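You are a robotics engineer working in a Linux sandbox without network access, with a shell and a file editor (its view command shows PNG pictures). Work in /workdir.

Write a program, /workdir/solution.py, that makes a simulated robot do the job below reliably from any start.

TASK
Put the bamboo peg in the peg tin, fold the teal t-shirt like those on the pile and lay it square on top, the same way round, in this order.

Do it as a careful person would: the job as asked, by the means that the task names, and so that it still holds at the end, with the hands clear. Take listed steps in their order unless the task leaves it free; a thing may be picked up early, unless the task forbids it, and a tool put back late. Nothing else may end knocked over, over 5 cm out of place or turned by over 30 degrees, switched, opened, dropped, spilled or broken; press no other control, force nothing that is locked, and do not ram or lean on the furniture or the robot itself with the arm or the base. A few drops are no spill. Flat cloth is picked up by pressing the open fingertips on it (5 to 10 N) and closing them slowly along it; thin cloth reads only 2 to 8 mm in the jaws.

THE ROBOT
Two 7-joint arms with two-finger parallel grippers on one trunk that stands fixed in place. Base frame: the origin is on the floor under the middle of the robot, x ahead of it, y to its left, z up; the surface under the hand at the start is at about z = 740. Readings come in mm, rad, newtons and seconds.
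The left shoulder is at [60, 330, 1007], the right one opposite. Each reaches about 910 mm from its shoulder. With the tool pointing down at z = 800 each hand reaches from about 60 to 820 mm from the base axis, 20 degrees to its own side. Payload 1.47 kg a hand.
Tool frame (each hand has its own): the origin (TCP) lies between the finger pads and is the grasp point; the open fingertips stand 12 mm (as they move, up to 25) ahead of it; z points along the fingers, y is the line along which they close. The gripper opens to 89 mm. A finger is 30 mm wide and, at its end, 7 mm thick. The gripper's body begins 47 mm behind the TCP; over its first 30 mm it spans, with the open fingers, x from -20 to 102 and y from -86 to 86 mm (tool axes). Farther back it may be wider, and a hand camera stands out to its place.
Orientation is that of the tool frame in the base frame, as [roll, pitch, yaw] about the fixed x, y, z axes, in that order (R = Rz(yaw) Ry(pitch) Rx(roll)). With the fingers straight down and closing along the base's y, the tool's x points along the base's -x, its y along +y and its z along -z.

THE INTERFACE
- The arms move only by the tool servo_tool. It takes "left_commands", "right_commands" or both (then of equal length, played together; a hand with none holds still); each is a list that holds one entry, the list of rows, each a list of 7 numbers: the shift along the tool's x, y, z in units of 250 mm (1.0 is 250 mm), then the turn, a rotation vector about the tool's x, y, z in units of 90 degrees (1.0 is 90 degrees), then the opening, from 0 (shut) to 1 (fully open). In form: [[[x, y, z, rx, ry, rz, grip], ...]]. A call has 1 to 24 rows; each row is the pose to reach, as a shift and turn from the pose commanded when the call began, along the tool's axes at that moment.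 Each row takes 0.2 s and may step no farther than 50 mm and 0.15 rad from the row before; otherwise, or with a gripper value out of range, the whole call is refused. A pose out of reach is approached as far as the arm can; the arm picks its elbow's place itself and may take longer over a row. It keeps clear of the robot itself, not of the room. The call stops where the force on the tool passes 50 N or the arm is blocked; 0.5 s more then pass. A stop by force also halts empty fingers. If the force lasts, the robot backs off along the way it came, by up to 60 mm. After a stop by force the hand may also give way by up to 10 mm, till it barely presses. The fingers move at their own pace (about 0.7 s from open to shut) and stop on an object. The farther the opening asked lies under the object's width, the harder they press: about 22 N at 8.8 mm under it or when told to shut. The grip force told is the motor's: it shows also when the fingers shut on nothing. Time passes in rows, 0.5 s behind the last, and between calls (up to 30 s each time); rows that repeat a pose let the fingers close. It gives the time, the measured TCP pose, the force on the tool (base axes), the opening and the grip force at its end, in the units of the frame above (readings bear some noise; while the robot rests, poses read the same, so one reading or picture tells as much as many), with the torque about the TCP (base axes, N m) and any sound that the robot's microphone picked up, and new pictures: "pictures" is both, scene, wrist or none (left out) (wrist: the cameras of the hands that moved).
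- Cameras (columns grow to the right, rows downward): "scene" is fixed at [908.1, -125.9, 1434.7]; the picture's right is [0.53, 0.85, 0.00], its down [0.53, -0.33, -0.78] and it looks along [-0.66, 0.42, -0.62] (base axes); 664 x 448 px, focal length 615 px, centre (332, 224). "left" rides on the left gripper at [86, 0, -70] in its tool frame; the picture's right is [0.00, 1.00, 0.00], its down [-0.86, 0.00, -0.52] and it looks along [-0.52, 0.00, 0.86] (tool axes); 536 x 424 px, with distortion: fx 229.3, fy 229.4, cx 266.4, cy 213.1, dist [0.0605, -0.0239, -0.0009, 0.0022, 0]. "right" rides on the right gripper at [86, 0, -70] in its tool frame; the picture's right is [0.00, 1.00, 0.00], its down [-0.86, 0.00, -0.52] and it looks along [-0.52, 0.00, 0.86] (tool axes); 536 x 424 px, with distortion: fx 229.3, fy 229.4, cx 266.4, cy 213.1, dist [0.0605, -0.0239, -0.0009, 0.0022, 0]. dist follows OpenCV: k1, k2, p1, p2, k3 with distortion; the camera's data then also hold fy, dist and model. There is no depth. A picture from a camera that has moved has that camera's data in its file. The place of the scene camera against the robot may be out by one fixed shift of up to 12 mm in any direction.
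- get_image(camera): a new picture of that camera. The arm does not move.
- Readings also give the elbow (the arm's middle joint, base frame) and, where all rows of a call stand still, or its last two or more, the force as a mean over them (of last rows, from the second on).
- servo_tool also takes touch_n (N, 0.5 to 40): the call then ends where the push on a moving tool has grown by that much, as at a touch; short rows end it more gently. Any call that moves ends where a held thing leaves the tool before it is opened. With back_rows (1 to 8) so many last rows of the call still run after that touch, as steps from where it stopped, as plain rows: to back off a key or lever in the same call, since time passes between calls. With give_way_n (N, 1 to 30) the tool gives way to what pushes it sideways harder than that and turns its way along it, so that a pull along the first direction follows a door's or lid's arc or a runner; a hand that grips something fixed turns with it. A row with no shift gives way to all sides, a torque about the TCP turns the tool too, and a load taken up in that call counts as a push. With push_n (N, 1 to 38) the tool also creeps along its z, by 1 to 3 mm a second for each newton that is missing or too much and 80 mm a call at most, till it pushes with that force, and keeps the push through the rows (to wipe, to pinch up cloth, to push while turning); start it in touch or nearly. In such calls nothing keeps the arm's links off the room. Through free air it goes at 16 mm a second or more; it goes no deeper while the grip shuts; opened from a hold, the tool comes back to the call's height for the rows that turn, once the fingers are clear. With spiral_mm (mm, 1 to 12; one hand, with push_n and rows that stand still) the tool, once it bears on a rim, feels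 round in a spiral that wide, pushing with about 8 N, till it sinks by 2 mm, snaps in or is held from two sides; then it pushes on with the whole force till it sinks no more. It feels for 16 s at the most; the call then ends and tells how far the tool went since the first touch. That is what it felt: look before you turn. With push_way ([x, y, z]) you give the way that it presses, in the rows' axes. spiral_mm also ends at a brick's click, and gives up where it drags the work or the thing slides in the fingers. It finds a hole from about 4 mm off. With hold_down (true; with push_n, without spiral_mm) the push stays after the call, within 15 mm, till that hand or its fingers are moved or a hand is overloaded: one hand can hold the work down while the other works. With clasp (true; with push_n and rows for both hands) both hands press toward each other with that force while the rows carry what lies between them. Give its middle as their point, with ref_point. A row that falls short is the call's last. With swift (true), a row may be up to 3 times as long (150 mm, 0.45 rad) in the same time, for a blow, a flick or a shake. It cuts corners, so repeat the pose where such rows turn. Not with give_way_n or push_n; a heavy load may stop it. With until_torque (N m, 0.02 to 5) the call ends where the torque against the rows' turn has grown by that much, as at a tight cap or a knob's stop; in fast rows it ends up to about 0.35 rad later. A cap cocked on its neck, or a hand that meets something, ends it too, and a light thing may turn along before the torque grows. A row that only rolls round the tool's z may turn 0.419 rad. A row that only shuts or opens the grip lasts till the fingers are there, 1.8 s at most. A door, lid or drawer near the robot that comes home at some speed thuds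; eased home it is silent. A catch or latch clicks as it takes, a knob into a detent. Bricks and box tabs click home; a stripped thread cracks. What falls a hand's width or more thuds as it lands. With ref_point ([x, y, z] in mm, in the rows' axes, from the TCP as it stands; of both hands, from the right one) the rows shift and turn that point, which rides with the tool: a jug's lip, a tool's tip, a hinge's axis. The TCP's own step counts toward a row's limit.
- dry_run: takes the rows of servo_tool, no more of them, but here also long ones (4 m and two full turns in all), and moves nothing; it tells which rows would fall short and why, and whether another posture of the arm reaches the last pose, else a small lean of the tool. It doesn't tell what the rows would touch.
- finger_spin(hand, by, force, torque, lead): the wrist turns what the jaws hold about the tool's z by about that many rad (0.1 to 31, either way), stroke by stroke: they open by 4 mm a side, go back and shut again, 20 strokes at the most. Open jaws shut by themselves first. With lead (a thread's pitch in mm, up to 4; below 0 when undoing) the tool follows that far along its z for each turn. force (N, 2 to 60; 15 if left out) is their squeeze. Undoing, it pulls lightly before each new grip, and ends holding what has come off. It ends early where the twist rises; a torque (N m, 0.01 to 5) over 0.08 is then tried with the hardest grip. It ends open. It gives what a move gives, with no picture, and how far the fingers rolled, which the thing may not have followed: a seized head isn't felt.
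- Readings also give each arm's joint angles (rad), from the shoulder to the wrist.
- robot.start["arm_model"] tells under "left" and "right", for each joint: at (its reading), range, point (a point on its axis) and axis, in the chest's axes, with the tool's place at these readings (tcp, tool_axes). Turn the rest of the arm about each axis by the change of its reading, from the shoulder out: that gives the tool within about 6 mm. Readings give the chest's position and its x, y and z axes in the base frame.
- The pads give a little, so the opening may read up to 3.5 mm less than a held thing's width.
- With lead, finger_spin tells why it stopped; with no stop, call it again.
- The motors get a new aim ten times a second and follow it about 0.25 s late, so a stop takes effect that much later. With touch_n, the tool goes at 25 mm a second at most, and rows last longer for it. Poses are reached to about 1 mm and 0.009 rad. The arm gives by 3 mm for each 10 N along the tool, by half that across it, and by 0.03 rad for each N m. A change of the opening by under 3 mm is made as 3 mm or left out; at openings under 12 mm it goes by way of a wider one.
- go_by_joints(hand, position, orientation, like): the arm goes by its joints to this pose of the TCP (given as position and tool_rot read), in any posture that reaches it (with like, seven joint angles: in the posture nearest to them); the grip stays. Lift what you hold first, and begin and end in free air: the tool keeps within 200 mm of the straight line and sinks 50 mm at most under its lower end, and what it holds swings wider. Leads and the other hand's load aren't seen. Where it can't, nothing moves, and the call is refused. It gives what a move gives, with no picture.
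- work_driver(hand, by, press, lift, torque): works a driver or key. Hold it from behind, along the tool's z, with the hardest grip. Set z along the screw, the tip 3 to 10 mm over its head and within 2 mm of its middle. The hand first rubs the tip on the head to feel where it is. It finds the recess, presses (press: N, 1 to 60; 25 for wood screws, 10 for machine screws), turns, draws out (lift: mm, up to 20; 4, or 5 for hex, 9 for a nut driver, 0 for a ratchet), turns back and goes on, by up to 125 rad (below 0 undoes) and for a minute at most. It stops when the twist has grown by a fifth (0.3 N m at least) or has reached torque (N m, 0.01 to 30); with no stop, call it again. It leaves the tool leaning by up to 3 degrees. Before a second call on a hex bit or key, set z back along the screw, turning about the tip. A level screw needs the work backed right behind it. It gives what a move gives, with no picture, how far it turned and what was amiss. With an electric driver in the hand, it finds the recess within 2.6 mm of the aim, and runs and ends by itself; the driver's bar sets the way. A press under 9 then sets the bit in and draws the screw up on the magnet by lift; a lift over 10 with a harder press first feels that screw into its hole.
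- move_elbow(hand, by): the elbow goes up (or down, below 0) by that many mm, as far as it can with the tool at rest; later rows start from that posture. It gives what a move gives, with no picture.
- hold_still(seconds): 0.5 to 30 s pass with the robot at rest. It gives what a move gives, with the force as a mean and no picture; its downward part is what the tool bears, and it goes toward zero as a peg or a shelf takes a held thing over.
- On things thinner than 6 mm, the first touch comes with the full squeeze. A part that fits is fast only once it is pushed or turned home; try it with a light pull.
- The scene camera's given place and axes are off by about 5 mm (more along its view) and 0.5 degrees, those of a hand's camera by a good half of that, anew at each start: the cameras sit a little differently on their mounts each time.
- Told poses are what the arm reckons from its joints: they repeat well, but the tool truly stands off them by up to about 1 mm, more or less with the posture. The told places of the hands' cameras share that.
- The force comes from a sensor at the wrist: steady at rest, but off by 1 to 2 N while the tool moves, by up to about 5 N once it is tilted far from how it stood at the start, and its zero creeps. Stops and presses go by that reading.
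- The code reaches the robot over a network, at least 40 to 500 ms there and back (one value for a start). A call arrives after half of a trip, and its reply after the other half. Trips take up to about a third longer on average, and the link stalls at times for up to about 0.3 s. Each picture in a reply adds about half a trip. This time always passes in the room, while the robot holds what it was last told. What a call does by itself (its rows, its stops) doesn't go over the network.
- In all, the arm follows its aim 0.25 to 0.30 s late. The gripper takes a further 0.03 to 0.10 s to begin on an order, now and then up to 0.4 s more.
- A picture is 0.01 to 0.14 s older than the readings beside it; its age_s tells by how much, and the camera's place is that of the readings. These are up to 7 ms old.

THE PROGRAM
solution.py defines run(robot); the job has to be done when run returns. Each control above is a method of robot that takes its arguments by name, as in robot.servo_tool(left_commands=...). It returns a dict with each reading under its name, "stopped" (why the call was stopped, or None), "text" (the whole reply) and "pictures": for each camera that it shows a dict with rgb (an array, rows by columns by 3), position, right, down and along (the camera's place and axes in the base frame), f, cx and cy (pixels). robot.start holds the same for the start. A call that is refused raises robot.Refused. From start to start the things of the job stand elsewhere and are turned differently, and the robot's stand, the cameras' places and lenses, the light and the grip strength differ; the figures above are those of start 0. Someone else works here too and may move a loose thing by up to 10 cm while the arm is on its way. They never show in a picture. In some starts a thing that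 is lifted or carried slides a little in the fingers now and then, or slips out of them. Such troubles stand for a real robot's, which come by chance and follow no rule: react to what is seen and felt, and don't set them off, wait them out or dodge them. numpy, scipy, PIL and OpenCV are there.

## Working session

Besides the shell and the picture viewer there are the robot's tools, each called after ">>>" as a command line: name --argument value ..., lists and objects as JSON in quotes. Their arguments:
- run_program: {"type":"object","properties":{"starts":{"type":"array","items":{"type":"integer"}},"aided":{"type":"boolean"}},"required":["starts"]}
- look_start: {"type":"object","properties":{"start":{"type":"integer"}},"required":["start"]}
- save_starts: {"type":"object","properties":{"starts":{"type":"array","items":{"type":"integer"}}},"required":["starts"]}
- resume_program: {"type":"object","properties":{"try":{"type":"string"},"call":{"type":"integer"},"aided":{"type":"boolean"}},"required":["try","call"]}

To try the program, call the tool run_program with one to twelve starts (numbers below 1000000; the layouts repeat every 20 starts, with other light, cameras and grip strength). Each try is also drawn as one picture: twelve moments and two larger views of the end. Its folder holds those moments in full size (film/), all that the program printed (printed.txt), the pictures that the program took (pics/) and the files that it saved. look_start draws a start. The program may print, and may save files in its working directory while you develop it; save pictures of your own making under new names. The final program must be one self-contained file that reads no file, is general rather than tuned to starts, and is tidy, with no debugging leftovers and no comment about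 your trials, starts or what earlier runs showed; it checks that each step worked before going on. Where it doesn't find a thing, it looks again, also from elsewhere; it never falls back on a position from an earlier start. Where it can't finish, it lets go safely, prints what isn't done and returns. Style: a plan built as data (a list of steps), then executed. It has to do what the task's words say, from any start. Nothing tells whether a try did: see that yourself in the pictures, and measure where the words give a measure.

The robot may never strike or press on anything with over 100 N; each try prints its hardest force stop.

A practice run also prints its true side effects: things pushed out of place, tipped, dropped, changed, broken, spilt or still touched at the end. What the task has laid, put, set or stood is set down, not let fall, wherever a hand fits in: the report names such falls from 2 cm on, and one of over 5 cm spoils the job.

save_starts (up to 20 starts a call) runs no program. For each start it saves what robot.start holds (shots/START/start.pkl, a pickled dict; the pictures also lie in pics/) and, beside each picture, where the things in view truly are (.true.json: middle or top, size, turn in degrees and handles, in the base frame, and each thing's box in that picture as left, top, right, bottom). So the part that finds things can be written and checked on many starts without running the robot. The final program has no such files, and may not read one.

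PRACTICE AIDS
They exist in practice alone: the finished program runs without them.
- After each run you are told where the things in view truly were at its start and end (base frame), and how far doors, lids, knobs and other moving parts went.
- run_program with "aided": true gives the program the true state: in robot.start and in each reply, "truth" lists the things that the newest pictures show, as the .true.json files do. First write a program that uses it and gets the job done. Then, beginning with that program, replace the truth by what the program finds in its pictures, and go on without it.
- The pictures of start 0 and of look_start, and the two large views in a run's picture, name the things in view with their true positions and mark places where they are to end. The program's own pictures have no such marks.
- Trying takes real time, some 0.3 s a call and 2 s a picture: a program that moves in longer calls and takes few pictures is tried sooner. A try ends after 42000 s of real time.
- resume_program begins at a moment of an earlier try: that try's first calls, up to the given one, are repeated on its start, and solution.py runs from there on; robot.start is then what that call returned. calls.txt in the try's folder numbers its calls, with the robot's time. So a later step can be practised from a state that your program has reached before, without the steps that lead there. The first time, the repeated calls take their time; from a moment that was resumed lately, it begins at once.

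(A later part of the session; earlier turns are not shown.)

View /workdir/v/a.jpg

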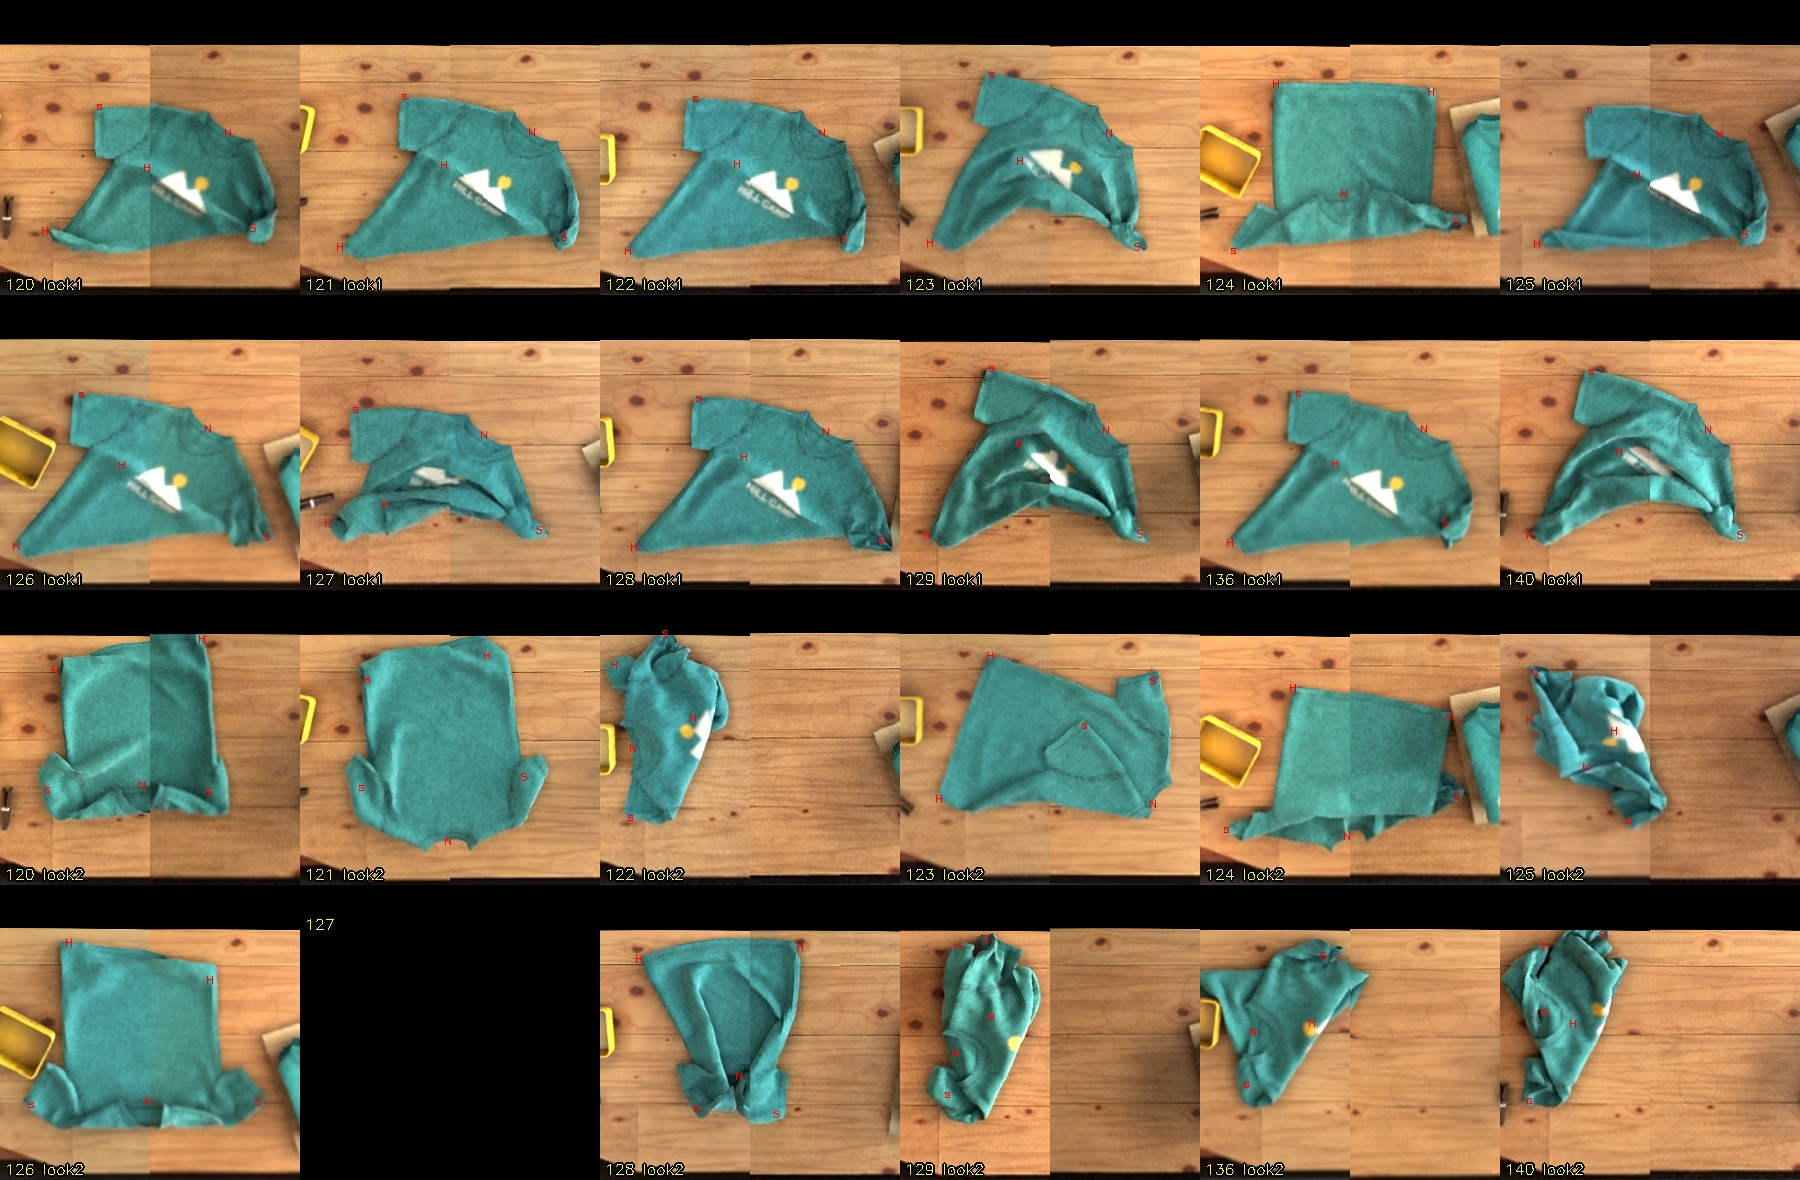

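```bash
cd /workdir; cat dev/lib1.py; cat dev/common.py
```

```text
import time, pickle, json, os
import numpy as np, cv2
from scipy.spatial.transform import Rotation as Rot
_LOG=[]
def log(*a):
    if not _LOG: _LOG.append(open('log.txt','w'))
    print(*a,file=_LOG[0],flush=True)
def startno(): return int(os.getcwd().split('start')[-1].split('_')[0])
HANDS=('left','right'); TIP=24.5; TABLE=740.
DOWN=np.diag([-1.,1.,-1.])
def P(p,yaw,lean=(0,0),g=0.): return np.array([*p,yaw,*lean,g],float)
def frame(q):
    R=Rot.from_rotvec([q[5],-q[4],0],degrees=True).as_matrix()@Rot.from_euler('z',q[3],degrees=True).as_matrix()@DOWN
    return q[:3]-TIP*R[:,2],R
def unit(a): return np.array([np.cos(np.radians(a)),np.sin(np.radians(a))])
def mod(q,dz=0,g=None,d=(0,0),z=None,lean=None,yaw=None):
    q=q.copy(); q[2]+=dz; q[:2]+=d
    if g is not None: q[6]=g
    if z is not None: q[2]=z
    if lean is not None: q[4:6]=lean
    if yaw is not None: q[3]=yaw
    return q
SHOULDER={'left':np.array([60.,330.,1007.]),'right':np.array([60.,-330.,1007.])}
def heading(h,xy): d=np.asarray(xy[:2])-SHOULDER[h][:2]; return np.degrees(np.arctan2(d[1],d[0]))
def eased(h,q):
    q=q.copy(); out=unit(heading(h,q))
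    for _ in range(40):
        r=np.linalg.norm(q[:3]-235*frame(q)[1][:,2]-SHOULDER[h])
        if 250<=r<=688: break
        q[4:6]+=out*(1 if r>688 else -1)
    return q
class Bot:
    def __init__(s,robot):
        s.r=robot; s.last=robot.start; s.n=0; s.calls=0; s.t0=time.time(); s.q={}; s.things={}
        for h in HANDS:
            s.q[h]=P((0,0,0),0,g=min(1.,robot.start[h+'_grip_width']/88.8)); s.sync(h)
            if s.q[h][6]<0.13: s.q[h][6]=0
            q7=s.last[h+'_joint angles'][6]*(1 if h=='left' else -1); psi=np.degrees(np.arctan2(s.q[h][1]-(330 if h=='left' else -330),s.q[h][0]-60))
            guess=np.degrees(q7)-180+psi; s.q[h][3]+=360*np.round((guess-s.q[h][3])/360)
        s.note()
    def note(s):
        for t in s.last.get('truth') or []:
            if 'centre' in t:
                k=t['name']
                if k.startswith('folded'): k='pile' if t['centre'][2]>770 else 'pile0'
                s.things[k]=t
    def pos(s,h): return np.array(s.last[h+'_position'],float)
    def rot(s,h): return Rot.from_euler('xyz',s.last[h+'_tool_rot']).as_matrix()
    def sync(s,h):
        R=s.rot(h); z=R[:,2]; t=np.degrees(np.arccos(np.clip(-z[2],-1,1))); lean=z[:2]/max(1e-9,np.hypot(*z[:2]))*t
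        M=Rot.from_rotvec([lean[1],-lean[0],0],degrees=True).as_matrix().T@R@DOWN
        yaw=np.degrees(np.arctan2(M[1,0],M[0,0])); yaw+=360*np.round((s.q[h][3]-yaw)/360)
        s.q[h]=P(s.pos(h)+TIP*z,yaw,lean,s.q[h][6])
    def say(s,tag):
        L=s.last; s.calls+=1
        log(f"{s.calls} [{tag}] t={L['time']:.1f} wall={time.time()-s.t0:.0f}",*[f"{h[0]}:{np.round(s.q[h][:3]).astype(int).tolist()} F{L[h+'_force']} w{L[h+'_grip_width']}" for h in HANDS],'STOP '+L['stopped'][:70] if L['stopped'] else '')
        for l in L['text'].split('\n'):
            if 'reach' in l or 'sound' in l or 'heard' in l: log('    !!',l[:220])
    def move(s,left=None,right=None,speed=48.,turn=8.,tag='',hold=0,**kw):
        ways={h:[eased(h,q) for q in (w if isinstance(w,list) else [w])] for h,w in (('left',left),('right',right)) if w is not None}
        cur={h:s.q[h] for h in ways}; rows={h:[] for h in ways}
        for i in range(max(len(w) for w in ways.values())):
            nxt={h:w[min(i,len(w)-1)] for h,w in ways.items()}; k=1
            while True:
                seg={h:[cur[h]+(nxt[h]-cur[h])*j/k for j in range(k+1)] for h in ways}; ok=True
                for h in ways:
                    F=[frame(q) for q in seg[h]]
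                    if np.abs(nxt[h]-cur[h])[3:6].max()/k>turn*1.5: ok=False; break
                    for (p,R),(p2,R2) in zip(F,F[1:]):
                        if np.linalg.norm(p2-p)>speed or np.degrees(np.arccos(np.clip((np.trace(R.T@R2)-1)/2,-1,1)))>turn: ok=False
                if ok: break
                k+=1
            for h in ways: rows[h]+=[mod(q,g=nxt[h][6]) for q in seg[h][1:]]
            cur=nxt
        for h in ways: rows[h]+=[rows[h][-1]]*hold
        return s.play(rows,tag,**kw)
    def play(s,rows,tag='',pictures=None,**kw):
        N=len(next(iter(rows.values())))
        for a in range(0,N,24):
            cmd={}
            for h in rows:
                p0,R0=s.pos(h),s.rot(h); out=[]
                for q in rows[h][a:a+24]:
                    p,R=frame(q); out.append([*map(float,R0.T@(p-p0)/250),*map(float,Rot.from_matrix(R0.T@R).as_rotvec()/(np.pi/2)),float(q[6])])
                cmd[h+'_commands']=[out]; s.q[h]=rows[h][a:a+24][-1]
            if pictures and a+24>=N: cmd['pictures']=pictures
            s.last=s.r.servo_tool(**cmd,**kw); short=False
            for h in rows:
                w=s.q[h]; s.sync(h); short|=np.linalg.norm(w[:3]-s.q[h][:3])>15
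            s.say(tag)
            if s.last['stopped'] or short: break
        s.keep(tag)
        return s.last
    def keep(s,tag):
        if s.last.get('pictures'):
            s.note(); pickle.dump(s.last,open(f'obs_{s.n:03d}_{tag}.pkl','wb')); s.n+=1
            t=s.things.get('teal t-shirt')
            if t: log('      obs',s.n-1,'own',np.array(t['own_corners']).astype(int).tolist(),'neck',t['neck'],'open',t['lies_open'],'top',t['top_z'])
    def snap(s,cam,tag=''):
        o=s.r.get_image(camera=cam); s.calls+=1; s.last={**s.last,**o}; s.keep(tag+'_'+cam)
        return o['pictures'][cam]
    def pinch(s,tag,push=7,z=750,**T):
        s.move(**{h:[mod(q,z=800),mod(q,z=z)] for h,q in T.items()},tag=tag+'_pre')
        rows={}
        for h in T:
            q=s.q[h]; g=T[h][6]; n=np.r_[frame(q)[1][:2,0],0,0,0,0,0]
            gs=[g,g,g,g*.8,g*.6,g*.4,0,0,0]
            rows[h]=[mod(q,g=x)+n*0.3*(i%2) for i,x in enumerate(gs)]
        s.play(rows,tag+'_close',push_n=push,pictures='wrist')
    def own(s): return np.array(s.things['teal t-shirt']['own_corners'],float)
def by_joints(b,h,q):
    p,R=frame(q); psi=heading(h,q); k=1 if h=='left' else -1
    like=[-k*np.radians(psi),0.1,0,1.8,0,1.3,k*np.radians(q[3]+180-psi)]
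    b.last=b.r.go_by_joints(hand=h,position=list(map(float,p)),orientation=list(map(float,Rot.from_matrix(R).as_euler('xyz'))),like=list(map(float,like)))
    b.q[h]=mod(q,g=b.q[h][6]); b.sync(h); b.say('joints')
def pics(b): return [balanced(p,b.gains[c]) for c,p in b.last['pictures'].items() if c!='scene']
def width(b,h): return b.last[h+'_grip_width']
def angle(v): return np.degrees(np.arctan2(v[1],v[0]))
def gap(pose,size,p):
    d=p-pose[:2]; q=np.abs(np.stack([d@unit(pose[2]),d@unit(pose[2]+90)],-1))-np.array(size[:2])/2
    return np.linalg.norm(np.maximum(q,0),axis=-1)+np.minimum(q.max(-1),0)
def free_spot(pile,tin):
    pts=np.vstack([dense(OUTLINE,15.),[(s,t) for s in range(60,420,60) for t in (-110,-55,0,55,110)]])
    def merit(pose):
        p=place(pose,pts)
        return min(gap(pile,BOARD,p).min(),gap(tin,TIN,p).min(),45)-0.5*abs(pose[2])-0.03*abs(pose[1])+0.25*pose[0]
    return max((np.array([x,y,a],float) for x in (210,225,240) for y in range(-100,220,8) for a in (-8,-4,0,4,8)),key=merit)
def survey(b):
    by_joints(b,'left',P((470,330,1170),-180)); by_joints(b,'right',P((470,-230,1170),-180))
    b.move(left=mod(b.q['left'],g=1),right=mod(b.q['right'],g=1),tag='survey',pictures='wrist')
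    b.gains={h:colour_gains(b.last['pictures'][h]) for h in HANDS}; V=pics(b)
    b.tin,b.pile=find_tin(V),find_pile(V); b.spot=free_spot(b.pile,b.tin); log('spot',b.spot)
    return V
def look(b,tag,x=490):
    c=b.spot[1]
    b.move(**{h:[mod(b.q[h],z=max(b.q[h][2],860)),P((x,c+k*150,1150),-180,g=1)] for h,k in (('left',1),('right',-1))},tag=tag,pictures='both')
    return pics(b)
def tip_rise(g): return np.interp(g*89,[0,22,44,67,89],[24.5,25.3,23.7,19.5,12.2])-TIP
def pinch(b,tag,z=739.5,**T):
    """T: hand -> (pose with opening, unit vector to the finger that stays put, or zeros)."""
    b.move(**{h:[mod(b.q[h],z=max(b.q[h][2],830),g=q[6]),mod(q,z=830)] for h,(q,n) in T.items()},tag=tag+'_pre'); rows={}
    for h,(q,n) in T.items():
        q=eased(h,mod(q,z=z)); g=q[6]; n=np.asarray(n,float)
        rows[h]=[mod(q,z=a) for a in (790,760,748)]+[mod(q,dz=tip_rise(g))]*2
        rows[h]+=[mod(q,dz=tip_rise(g*f),g=g*max(f-.25,0),d=n*g*42*(1-f)) for f in (1,.75,.5,.25,0)]+[mod(q,g=0,d=n*g*42)]
    b.play(rows,tag+'_close',pictures='wrist')
def arc(q0,p1,h,n=8,lean=None,yaw=None):
    q1=mod(q0,lean=lean,yaw=yaw); q1[:3]=p1; out=[]
    for t in np.linspace(0,np.pi,n+1)[1:]:
        q=q0+(q1-q0)*(1-np.cos(t))/2; q[3:6]=(q0+(q1-q0)*t/np.pi)[3:6]; q[2]+=h*np.sin(t); out.append(q)
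    return out
def release(b,tag,g=0.4,pictures='wrist',**D):
    b.move(**{h:[mod(b.q[h],g=g,d=np.array(d)*f,dz=z) for f,z in ((.15,0),(.3,0),(.6,1),(.9,8),(1,40),(1,80))] for h,d in D.items()},tag=tag,pictures=pictures)
def hang(b,V,how):
    tip,n,_=corners(cloth_outline(V,b.pile))[0]; yaw=wrap(angle(n),-200,360) if 0 else wrap(angle(n),heading('right',tip)-180); xy=tip+n*19; log('corner',tip,n,yaw)
    top=np.array([430,-10,1470 if how=='rot' else 1400.]); zl=top[2]-470
    b.move(left=[P((430,330,1100),-135,g=1),P((340,top[1]+270,zl),-90,(0,-75),.8)],right=P((*xy,900),yaw,g=.55),tag='turn')
    pinch(b,'heap',z=740,right=(P((*xy,0),yaw,g=.55),(0,0)))
    if how=='rot': way=[P((*xy,980),yaw),P((440,top[1],1200),-200,(0,15)),P((430,top[1],1380),-100,(0,50)),P(top,-90,(0,80))]
    else: way=[P((*xy,980),yaw),P((440,top[1],1200),-270,(0,15)),P(top,-270,(0,45))]
    b.move(right=way,tag='lift',hold=4); b.last=b.r.hold_still(seconds=1.0)
    return top
def catch(b,top):
    def shot(tag): return balanced(b.snap('left',tag),b.gains['left'])
    A=shot('hangA'); b.move(left=mod(b.q['left'],d=(170,0)),tag='hangB',pictures='both'); B=pics(b)[0]
    found=[meet(A['position'],d1,B['position'],d2) for d1,_ in hanging_tips(A,top) for d2,_ in hanging_tips(B,top)]
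    found=[p for p,g in found if g<14 and np.linalg.norm(p[:2]-top[:2])<150]; log('tips',found)
    own=b.own(); true=own[:2][own[:2,2].argmin()]; p=min(found,key=lambda p:p[2]) if found else true
    if FAKE: p=true=top-[40,-50,485]
    if np.linalg.norm(p-true)>35: log('   CHEAT',p,true); p=true
    z=frame(P(p,-90,(0,-75)))[1][:,2]; up=(top-p)/np.linalg.norm(top-p)
    b.move(left=P(p+up*18-z*90,-90,(0,-75),.8),tag='near',pictures='wrist'); C=pics(b)[0]
    near=[C['position']+d*((p-C['position'])@d) for d,_ in hanging_tips(C,top)]; near=[x for x in near if np.linalg.norm(x-p)<30]
    if near: p=min(near,key=lambda x:np.linalg.norm(x-p))
    log('aim',p,'true',b.own()[:2][b.own()[:2,2].argmin()])
    q=P(p+up*18+z*17,-90,(0,-75),.8); b.move(left=[q,mod(q,dz=.3),*[mod(q,g=0,dz=.3*i) for i in range(4)]],tag='catch',pictures='wrist')
    return np.linalg.norm(p+up*18-top)
def lay_across(b,span):
    R0,L0=b.q['right'],b.q['left']; edge=rect(b.pile,BOARD)[:,1].max(); c=max(b.spot[1]+20,edge+40+span/2); way=[[],[]]; m0=(R0[:3]+L0[:3])/2
    for f in (0.25,0.5,0.75,1):
        u=np.array([0,-np.sin(f*np.pi/2),np.cos(f*np.pi/2)])*(span-25)/2; m=m0+(np.array([470,c,1170])-m0)*f-[0,0,25*np.sin(f*np.pi)]
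        way[0].append(P(m-u,L0[3],(0,L0[5]+(-35-L0[5])*f))); way[1].append(P(m+u,R0[3],(0,R0[5]+(35-R0[5])*f)))
    b.move(left=way[0],right=way[1],tag='spread',pictures='scene'); w=span/2-3
    path=[(610,1070,30),(600,960,20),(460,825,10),(300,762,5)]
    b.move(left=[P((x,c+w,z),L0[3],(0,-t)) for x,z,t in path],right=[P((x,c-w,z),R0[3],(0,t)) for x,z,t in path],tag='lay1')
    release(b,'rel1',g=.45,pictures=None,left=(0,15),right=(0,-12))
def top_edge(t): return np.interp(abs(t),HALF[3:7,1],HALF[3:7,0])
def shoulder_lay(b,V,tg):
    m=cloth_outline(V,b.pile); err,pose,fold=fit_shirt(m); log('fit',round(err,3),pose,fold)
    if FAKE: pose,fold=np.array([480,b.spot[1]-130,140.]),None
    G=[]
    for k in (1,-1):
        e=np.array([top_edge(tg),k*tg]); p,p2=folded(fold,place(pose,[e+[5,0],e+[25,0]])); G.append((p,(p2-p)/np.linalg.norm(p2-p)))
    G.sort(key=lambda g:heading('right',g[0])*0+g[0][1]+0.3*g[0][0],reverse=True); a=angle(G[0][0]-G[1][0])-90
    pinch(b,'shoulders',**{h:(P((*p,0),wrap(angle(n)+90,-90+a,180),g=.5),n) for h,(p,n) in zip(HANDS,G)})
    sg=top_edge(tg)+26; S=b.spot; L=428-sg; mid=(b.q['left'][:2]+b.q['right'][:2])/2
    def both(xy,z,a,lean): return [P((*(xy+unit(a+90)*k*(tg-1)),z),-90+a,unit(a)*lean) for k in (1,-1)]
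    def on(s,z,lean): return both(place(S,(s,0)),z,S[2],lean)
    way=[both(mid,860,a,0),both(mid+[30,0],1040,a*.7,0),on(330,740+L+40,10),on(455,740+L+25,20)]
    b.move(left=[w[0] for w in way],right=[w[1] for w in way],tag='shup',pictures='scene',hold=2)
    way=[on(450,740+L-50,20),on(400,740+L-150,15),on(240,830,5),on(sg+50,765,0),on(sg,750,0)]
    b.move(left=[w[0] for w in way],right=[w[1] for w in way],tag='lay2',speed=40,pictures='both')
    return sg
def local(pose,xy): d=np.asarray(xy)-pose[:2]; return np.stack([d@unit(pose[2]),d@unit(pose[2]+90)],-1)
def profile(b,V,pose):
    m=cloth_outline(V,b.pile,TABLE+8); st=local(pose,np.c_[GX[m],GY[m]])
    log('profile s',st[:,0].min().round(),st[:,0].max().round(),[(s,int(st[k,1].min()),int(st[k,1].max())) for s in (50,120,190,260,330,400) for k in [abs(st[:,0]-s)<4] if k.any()])
    return st
```

```bash
cd /workdir; cat dev/e5.py; cat dev/show.py; ls runs
```

```text
FAKE=os.getcwd().startswith('/tmp')
VAR={ # hang, grip t, order, sleeve point, hem s, T, half, transfer
 120:('rot',165,'sh','mid',408,88,'loops',('x',.55,9)), 121:('rot',150,'hs','mid',408,84,'edge',('x',.75,9)),
 122:('rot',180,'sh','top',408,84,'single',('y',.9,9)), 123:('norot',165,'sh','low',408,88,'edge',('x',.55,14)),
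 125:('rot',195,'sh','direct',408,84,'loops',('x',.75,14)), 127:('norot',180,'sh','mid',370,84,'single_y',('y',.6,9)),
 128:('rot',165,'sh','direct',408,88,'edge',('y',.9,14)), 129:('norot',150,'hs','top',370,88,'loops',('x',.65,9)),
 136:('rot',180,'hs','low',408,84,'single',('x',.65,14)), 126:('rot',165,'sh','mid',370,80,'edge',('x',.55,9)),
 124:('rot',180,'sh','mid',408,84,'single_y',('x',.75,9)), 140:('norot',195,'sh','top',408,80,'loops',('y',.6,14))}
def carry_over(b,h,pose,k,exit_,T,tag):
    out=unit(pose[2]+90)*k; r=exit_[1]-T; end=place(pose,(exit_[0],k*(2*T+12-exit_[1])))
    b.move(**{h:arc(b.q[h],(*end,754 if r<70 else 760),.75*r,6 if r<70 else 9,lean=out*30)},tag=tag+'_in',pictures='both')
    release(b,tag+'_rel',**{h:-out*28})
def flip(b,h,pose,k,edge,n,T,tag,g=.45,inset=5):
    edge,n=np.array(edge,float),np.array(n,float)/np.linalg.norm(n); p,p2=place(pose,[(edge+n*inset)*[1,k],(edge+n*(inset+1))*[1,k]])
    pinch(b,tag,**{h:(P((*p,0),wrap(angle(p2-p)+90,-180,180),g=g),p2-p)})
    carry_over(b,h,pose,k,edge+n*(inset+g*42),T,tag)
def park(b,h): k=1 if h=='left' else -1; b.move(**{h:[mod(b.q[h],z=max(b.q[h][2],860)),P((470,b.spot[1]+k*350,960),-180,g=.45)]},tag='park')
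def side_folds(b,pose,order,point,hs,T):
    for h,k in (('left',1),('right',-1)):
        park(b,HANDS[k>0])
        for o in order:
            if o=='h': flip(b,h,pose,k,(hs,163),(0,-1),T,'hem')
            elif point!='direct': flip(b,h,pose,k,*dict(mid=((155,230),(-46,-90)),top=((123,246),(-20,-90)),low=((187,213),(-46,-90)))[point],T,'sleeve')
def half_fold(b,pose,st,how):
    s1=np.percentile(st[:,0],99.5); s0=st[:,0].min(); end=st[(st[:,0]>s1-45)&(st[:,0]<s1-15),1]; up=st[(st[:,0]>60)&(st[:,0]<200),1]
    if FAKE: s0,s1,end,up=0,428,np.array([-88,88]),np.array([-88,88])
    u,v=unit(pose[2]),unit(pose[2]+90); lo,hi=end.min(),end.max(); t0,t1=(lo+hi)/2,(up.min()+up.max())/2; a=pose[2]
    if how=='loops': T={h:(P((*place(pose,(s1-20,t-k*6)),0),-180+a,-v*k*8,.5),-v*k) for h,k,t in (('left',1,hi),('right',-1,lo))}; tab=20
    if how=='edge': T={h:(P((*place(pose,(s1-6,t0+k*60)),0),y+a,-v*k*12,.5),-u) for h,k,y in (('left',1,-90),('right',-1,-270))}; tab=27
    if how=='single': T=dict(right=(P((*place(pose,(s1-6,t0)),0),-270+a,g=.5),-u)); tab=27
    if how=='single_y': T=dict(right=(P((*place(pose,(s1-20,t0)),0),-180+a,g=.85),(0,0))); tab=20
    if 'left' not in T: park(b,'left')
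    pinch(b,'end',z=740.5,**T); s=s0+25+tab
    b.move(**{h:arc(b.q[h],(*(b.q[h][:2]+u*(s-s1+tab)+v*(t1-t0)),768),140,12,lean=u*22+T[h][0][4:6]) for h in T},tag='half',pictures='both')
    release(b,'half_rel',**{h:-u*28 for h in T})
def transfer(b,pose,st,way,g,push):
    s0,s1=st[:,0].min(),st[:,0].max(); mid=st[(st[:,0]>s0+40)&(st[:,0]<s1-30),1]; t0=(mid.min()+mid.max())/2; u=unit(pose[2])
    if FAKE: s0,s1,t0=0,216,0
    park(b,'left'); yaw=pose[2]+(-270 if way=='x' else -180); s=s0+2+g*44 if way=='x' else s0+35; tab=s-s0+(g*42 if way=='x' else 0)
    q=P((*place(pose,(s,t0)),756),yaw,u*5*(way=='x'),g); b.move(right=[mod(q,z=860),q],tag='packet_pre'); n=u*(way=='x')
    b.play(dict(right=[mod(q,dz=.3*(i%2)) for i in range(2)]+[mod(q,g=g*max(f-.25,0),d=n*g*42*(1-f)) for f in (1,.75,.5,.25,0)]+[mod(q,g=0,d=n*g*42,dz=.3)]),'packet_close',push_n=push,pictures='both')
    R=s1-s0-tab; pile=b.pile; U=unit(pile[2]); top=791; turn=pile[2]-pose[2]; q=b.q['right']
    b.move(right=[mod(q,z=740+R*.6,d=u*R*.25),mod(q,z=740+R,d=u*R*.8,lean=(0,0)),mod(q,z=top+R+30,d=u*R*.8,lean=(0,0))],tag='packetup',speed=35,pictures='both')
    near=-(s1-s0)/2; b.move(left=P((*(q[:2]+u*R*.8+[0,260]),960),-90,(0,-70),1),tag='watch',pictures='wrist')
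    def at(s,z,t): return P((*place(pile,(s,0)),z),yaw+turn,-U*t)
    b.move(right=[at(near-10,top+R+30,0)],hold=3,tag='overpile',speed=35,pictures='both')
    b.move(right=[at(near-10+(R+10)*np.sin(t),top+16+(R-16)*np.cos(t),22*t/1.57) for t in np.linspace(0,np.pi/2,8)],tag='place',speed=35,pictures='both')
    release(b,'place_rel',g=.5,right=U*(tab+5))
    b.move(left=P((430,pile[1]+420,1000),-90,(0,-25),1),right=[mod(b.q['right'],z=950),P((*place(pile,(20,0)),1060),-180+pile[2],g=1)],tag='final',pictures='both')
def run(robot):
    np.set_printoptions(precision=1,suppress=True); b=Bot(robot); how,tg,order,point,hs,T,half,tr=v=VAR[startno()]; log(v)
    V=survey(b); top=hang(b,V,how)
    for i in range(3):
        span=catch(b,top)
        if width(b,'left')>1: break
        b.move(left=[mod(b.q['left'],g=.8,dz=.3*j) for j in range(3)]+[mod(b.q['left'],g=.8,d=(0,120)),P((340,top[1]+270,top[2]-470),-90,(0,-75),.8)],tag='again')
    lay_across(b,span); V=look(b,'look1'); sg=shoulder_lay(b,V,tg); pose=b.spot
    if point=='direct':
        for h,k in (('left',1),('right',-1)):
            carry_over(b,h,pose,k,np.array([sg,tg]),T,'direct')
            if k>0: park(b,'left')
        V=look(b,'look2'); profile(b,V,pose)
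    else:
        release(b,'rel2',**{h:-unit(pose[2])*28 for h in HANDS}); V=look(b,'look2')
        err,p,fold=fit_shirt(cloth_outline(V,b.pile)); log('fit',round(err,3),p,fold)
        if abs(wrap(p[2]-pose[2]))<15 and np.linalg.norm(p[:2]-pose[:2])<50: pose=p
    side_folds(b,pose,order,point,hs,T); V=look(b,'look3'); st=profile(b,V,pose)
    again=[(h,k,(k*st[abs(st[:,0]-hs+10)<8,1]).max()) for h,k in (('left',1),('right',-1)) if not FAKE]; again=[x for x in again if x[2]>T+30]
    for h,k,t in again: park(b,HANDS[k>0]); flip(b,h,pose,k,(hs,t),(0,-1),T-14-(163-t)/2,'hem2')
    if again: V=look(b,'look3b'); st=profile(b,V,pose)
    half_fold(b,pose,st,half); V=look(b,'look4',420); st=profile(b,V,pose); transfer(b,pose,st,*tr)
import sys,glob,os; sys.path.insert(0,'/workdir/dev')
from vis import *
def tile(ims,cols):
    h=max(i.shape[0] for i in ims); w=max(i.shape[1] for i in ims)
    ims=[cv2.copyMakeBorder(i,0,h-i.shape[0],0,w-i.shape[1],0) for i in ims]
    ims+=[np.zeros_like(ims[0])]*(-len(ims)%cols)
    return np.vstack([np.hstack(ims[i:i+cols]) for i in range(0,len(ims),cols)])
def lab(im,t): 
    im=np.ascontiguousarray(im); cv2.putText(im,t,(4,im.shape[0]-6),0,0.5,(0,0,0),3); cv2.putText(im,t,(4,im.shape[0]-6),0,0.5,(0,255,255),1); return im
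def runs(n): return sorted(glob.glob(f'/workdir/runs/{int(n):03d}_*'),key=lambda d:int(d.split('start')[1].split('_')[0]))
def obs(d,tag): return [load(f) for f in sorted(glob.glob(f'{d}/obs_*_{tag}.pkl'))]
def bgr(p,s=1): 
    im=p['rgb'][:,:,::-1].copy(); return im if s==1 else cv2.resize(im,None,fx=s,fy=s,interpolation=cv2.INTER_AREA if s<1 else cv2.INTER_CUBIC)
def shirt(o):
    for t in o.get('truth') or []:
        if t['name']=='teal t-shirt' and 'own_corners' in t: return t
def stage(n,tags,cam='right',xr=(180,720),half=270,res=2.0,cols=6,out='v/a.jpg',only=None,z=745):
    ims=[]
    for tag in tags:
      for d in runs(n):
        s=int(d.split('start')[1].split('_')[0])
        if only and s not in only: continue
        o=obs(d,tag)
        if not o: ims.append(lab(np.zeros((50,50,3),'u1'),str(s))); continue
        o=o[-1]; t=shirt(o); c=t['centre'][1] if t else 50; yr=(int(c-half),int(c+half))
        im=ortho(o['pictures'][cam],z=z,xr=xr,yr=yr,res=res)
        if t:
            for k,p in enumerate(t['own_corners']+[t['neck']]): cv2.putText(im,'HHSSN'[k],(int((yr[1]-p[1])/res)-4,int((xr[1]-p[0])/res)+4),0,0.35,(0,0,255),1)
        ims.append(lab(im,f'{s} {tag}'))
    cv2.imwrite(out,tile(ims,cols))
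def seq(d,items,s=0.6,cols=5,out='v/a.jpg'):
    ims=[]
    for f in sorted(glob.glob(f'{d}/obs_*.pkl')):
        tag=os.path.basename(f)[8:-4]
        for t,c in items:
            if t==tag:
                o=load(f)
                for cam in c.split():
                    if cam in o['pictures']:
                        im=bgr(o['pictures'][cam]); im=cv2.resize(im,(int(536*s),int(424*s)),interpolation=cv2.INTER_AREA)
                        ims.append(lab(im,f"{d.split('start')[1]} {os.path.basename(f)[5:7]} {tag} {cam}"))
    if out: cv2.imwrite(out,tile(ims,cols))
    return ims
def looks(n,tags,only=None,xr=(170,760),half=300,res=2.0,cols=6,out='v/a.jpg',z=746,per_run=False):
    ims=[]; R=[d for d in runs(n) if not only or int(d.split('start')[1].split('_')[0]) in only]
    for d,tag in ([(d,t) for d in R for t in tags] if per_run else [(d,t) for t in tags for d in R]):
        s=d.split('start')[1]; o=obs(d,tag)
        if not o: ims.append(lab(np.zeros((50,90,3),'u1'),s)); continue
        o=o[-1]; t=shirt(o); c=(o['left_position'][1]+o['right_position'][1])/2; yr=(int(c-half),int(c+half))
        A,B=[ortho(o['pictures'][k],z=z,xr=xr,yr=yr,res=res) for k in('left','right')]; A=(A*min(1.6,120/A[:,:,1].mean())).clip(0,255).astype('u1'); B=(B*min(1.6,120/B[:,:,1].mean())).clip(0,255).astype('u1')
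        im=np.hstack([A[:,:A.shape[1]//2],B[:,A.shape[1]//2:]])
        if t:
            for k,p in enumerate(t['own_corners']+[t['neck']]): cv2.putText(im,'HHSsN'[k],(int((yr[1]-p[1])/res)-4,int((xr[1]-p[0])/res)+4),0,0.35,(0,0,255),1)
        ims.append(lab(im,f'{s} {tag}'))
    cv2.imwrite(out,tile(ims,cols))
002_start4
003_start11
003_start4
003_start5
003_start9
004_start25
004_start29
004_start45
004_start49
004_start5
004_start65
004_start69
004_start85
004_start89
004_start9
005_start16
005_start19
005_start2
005_start22
005_start24
005_start25
005_start29
005_start36
005_start39
005_start4
005_start5
005_start9
006_start100
006_start101
006_start102
006_start103
006_start104
006_start105
006_start106
006_start107
006_start108
006_start109
007_start120
007_start121
007_start122
007_start123
007_start124
007_start125
007_start126
007_start127
007_start128
007_start129
007_start136
007_start140
```

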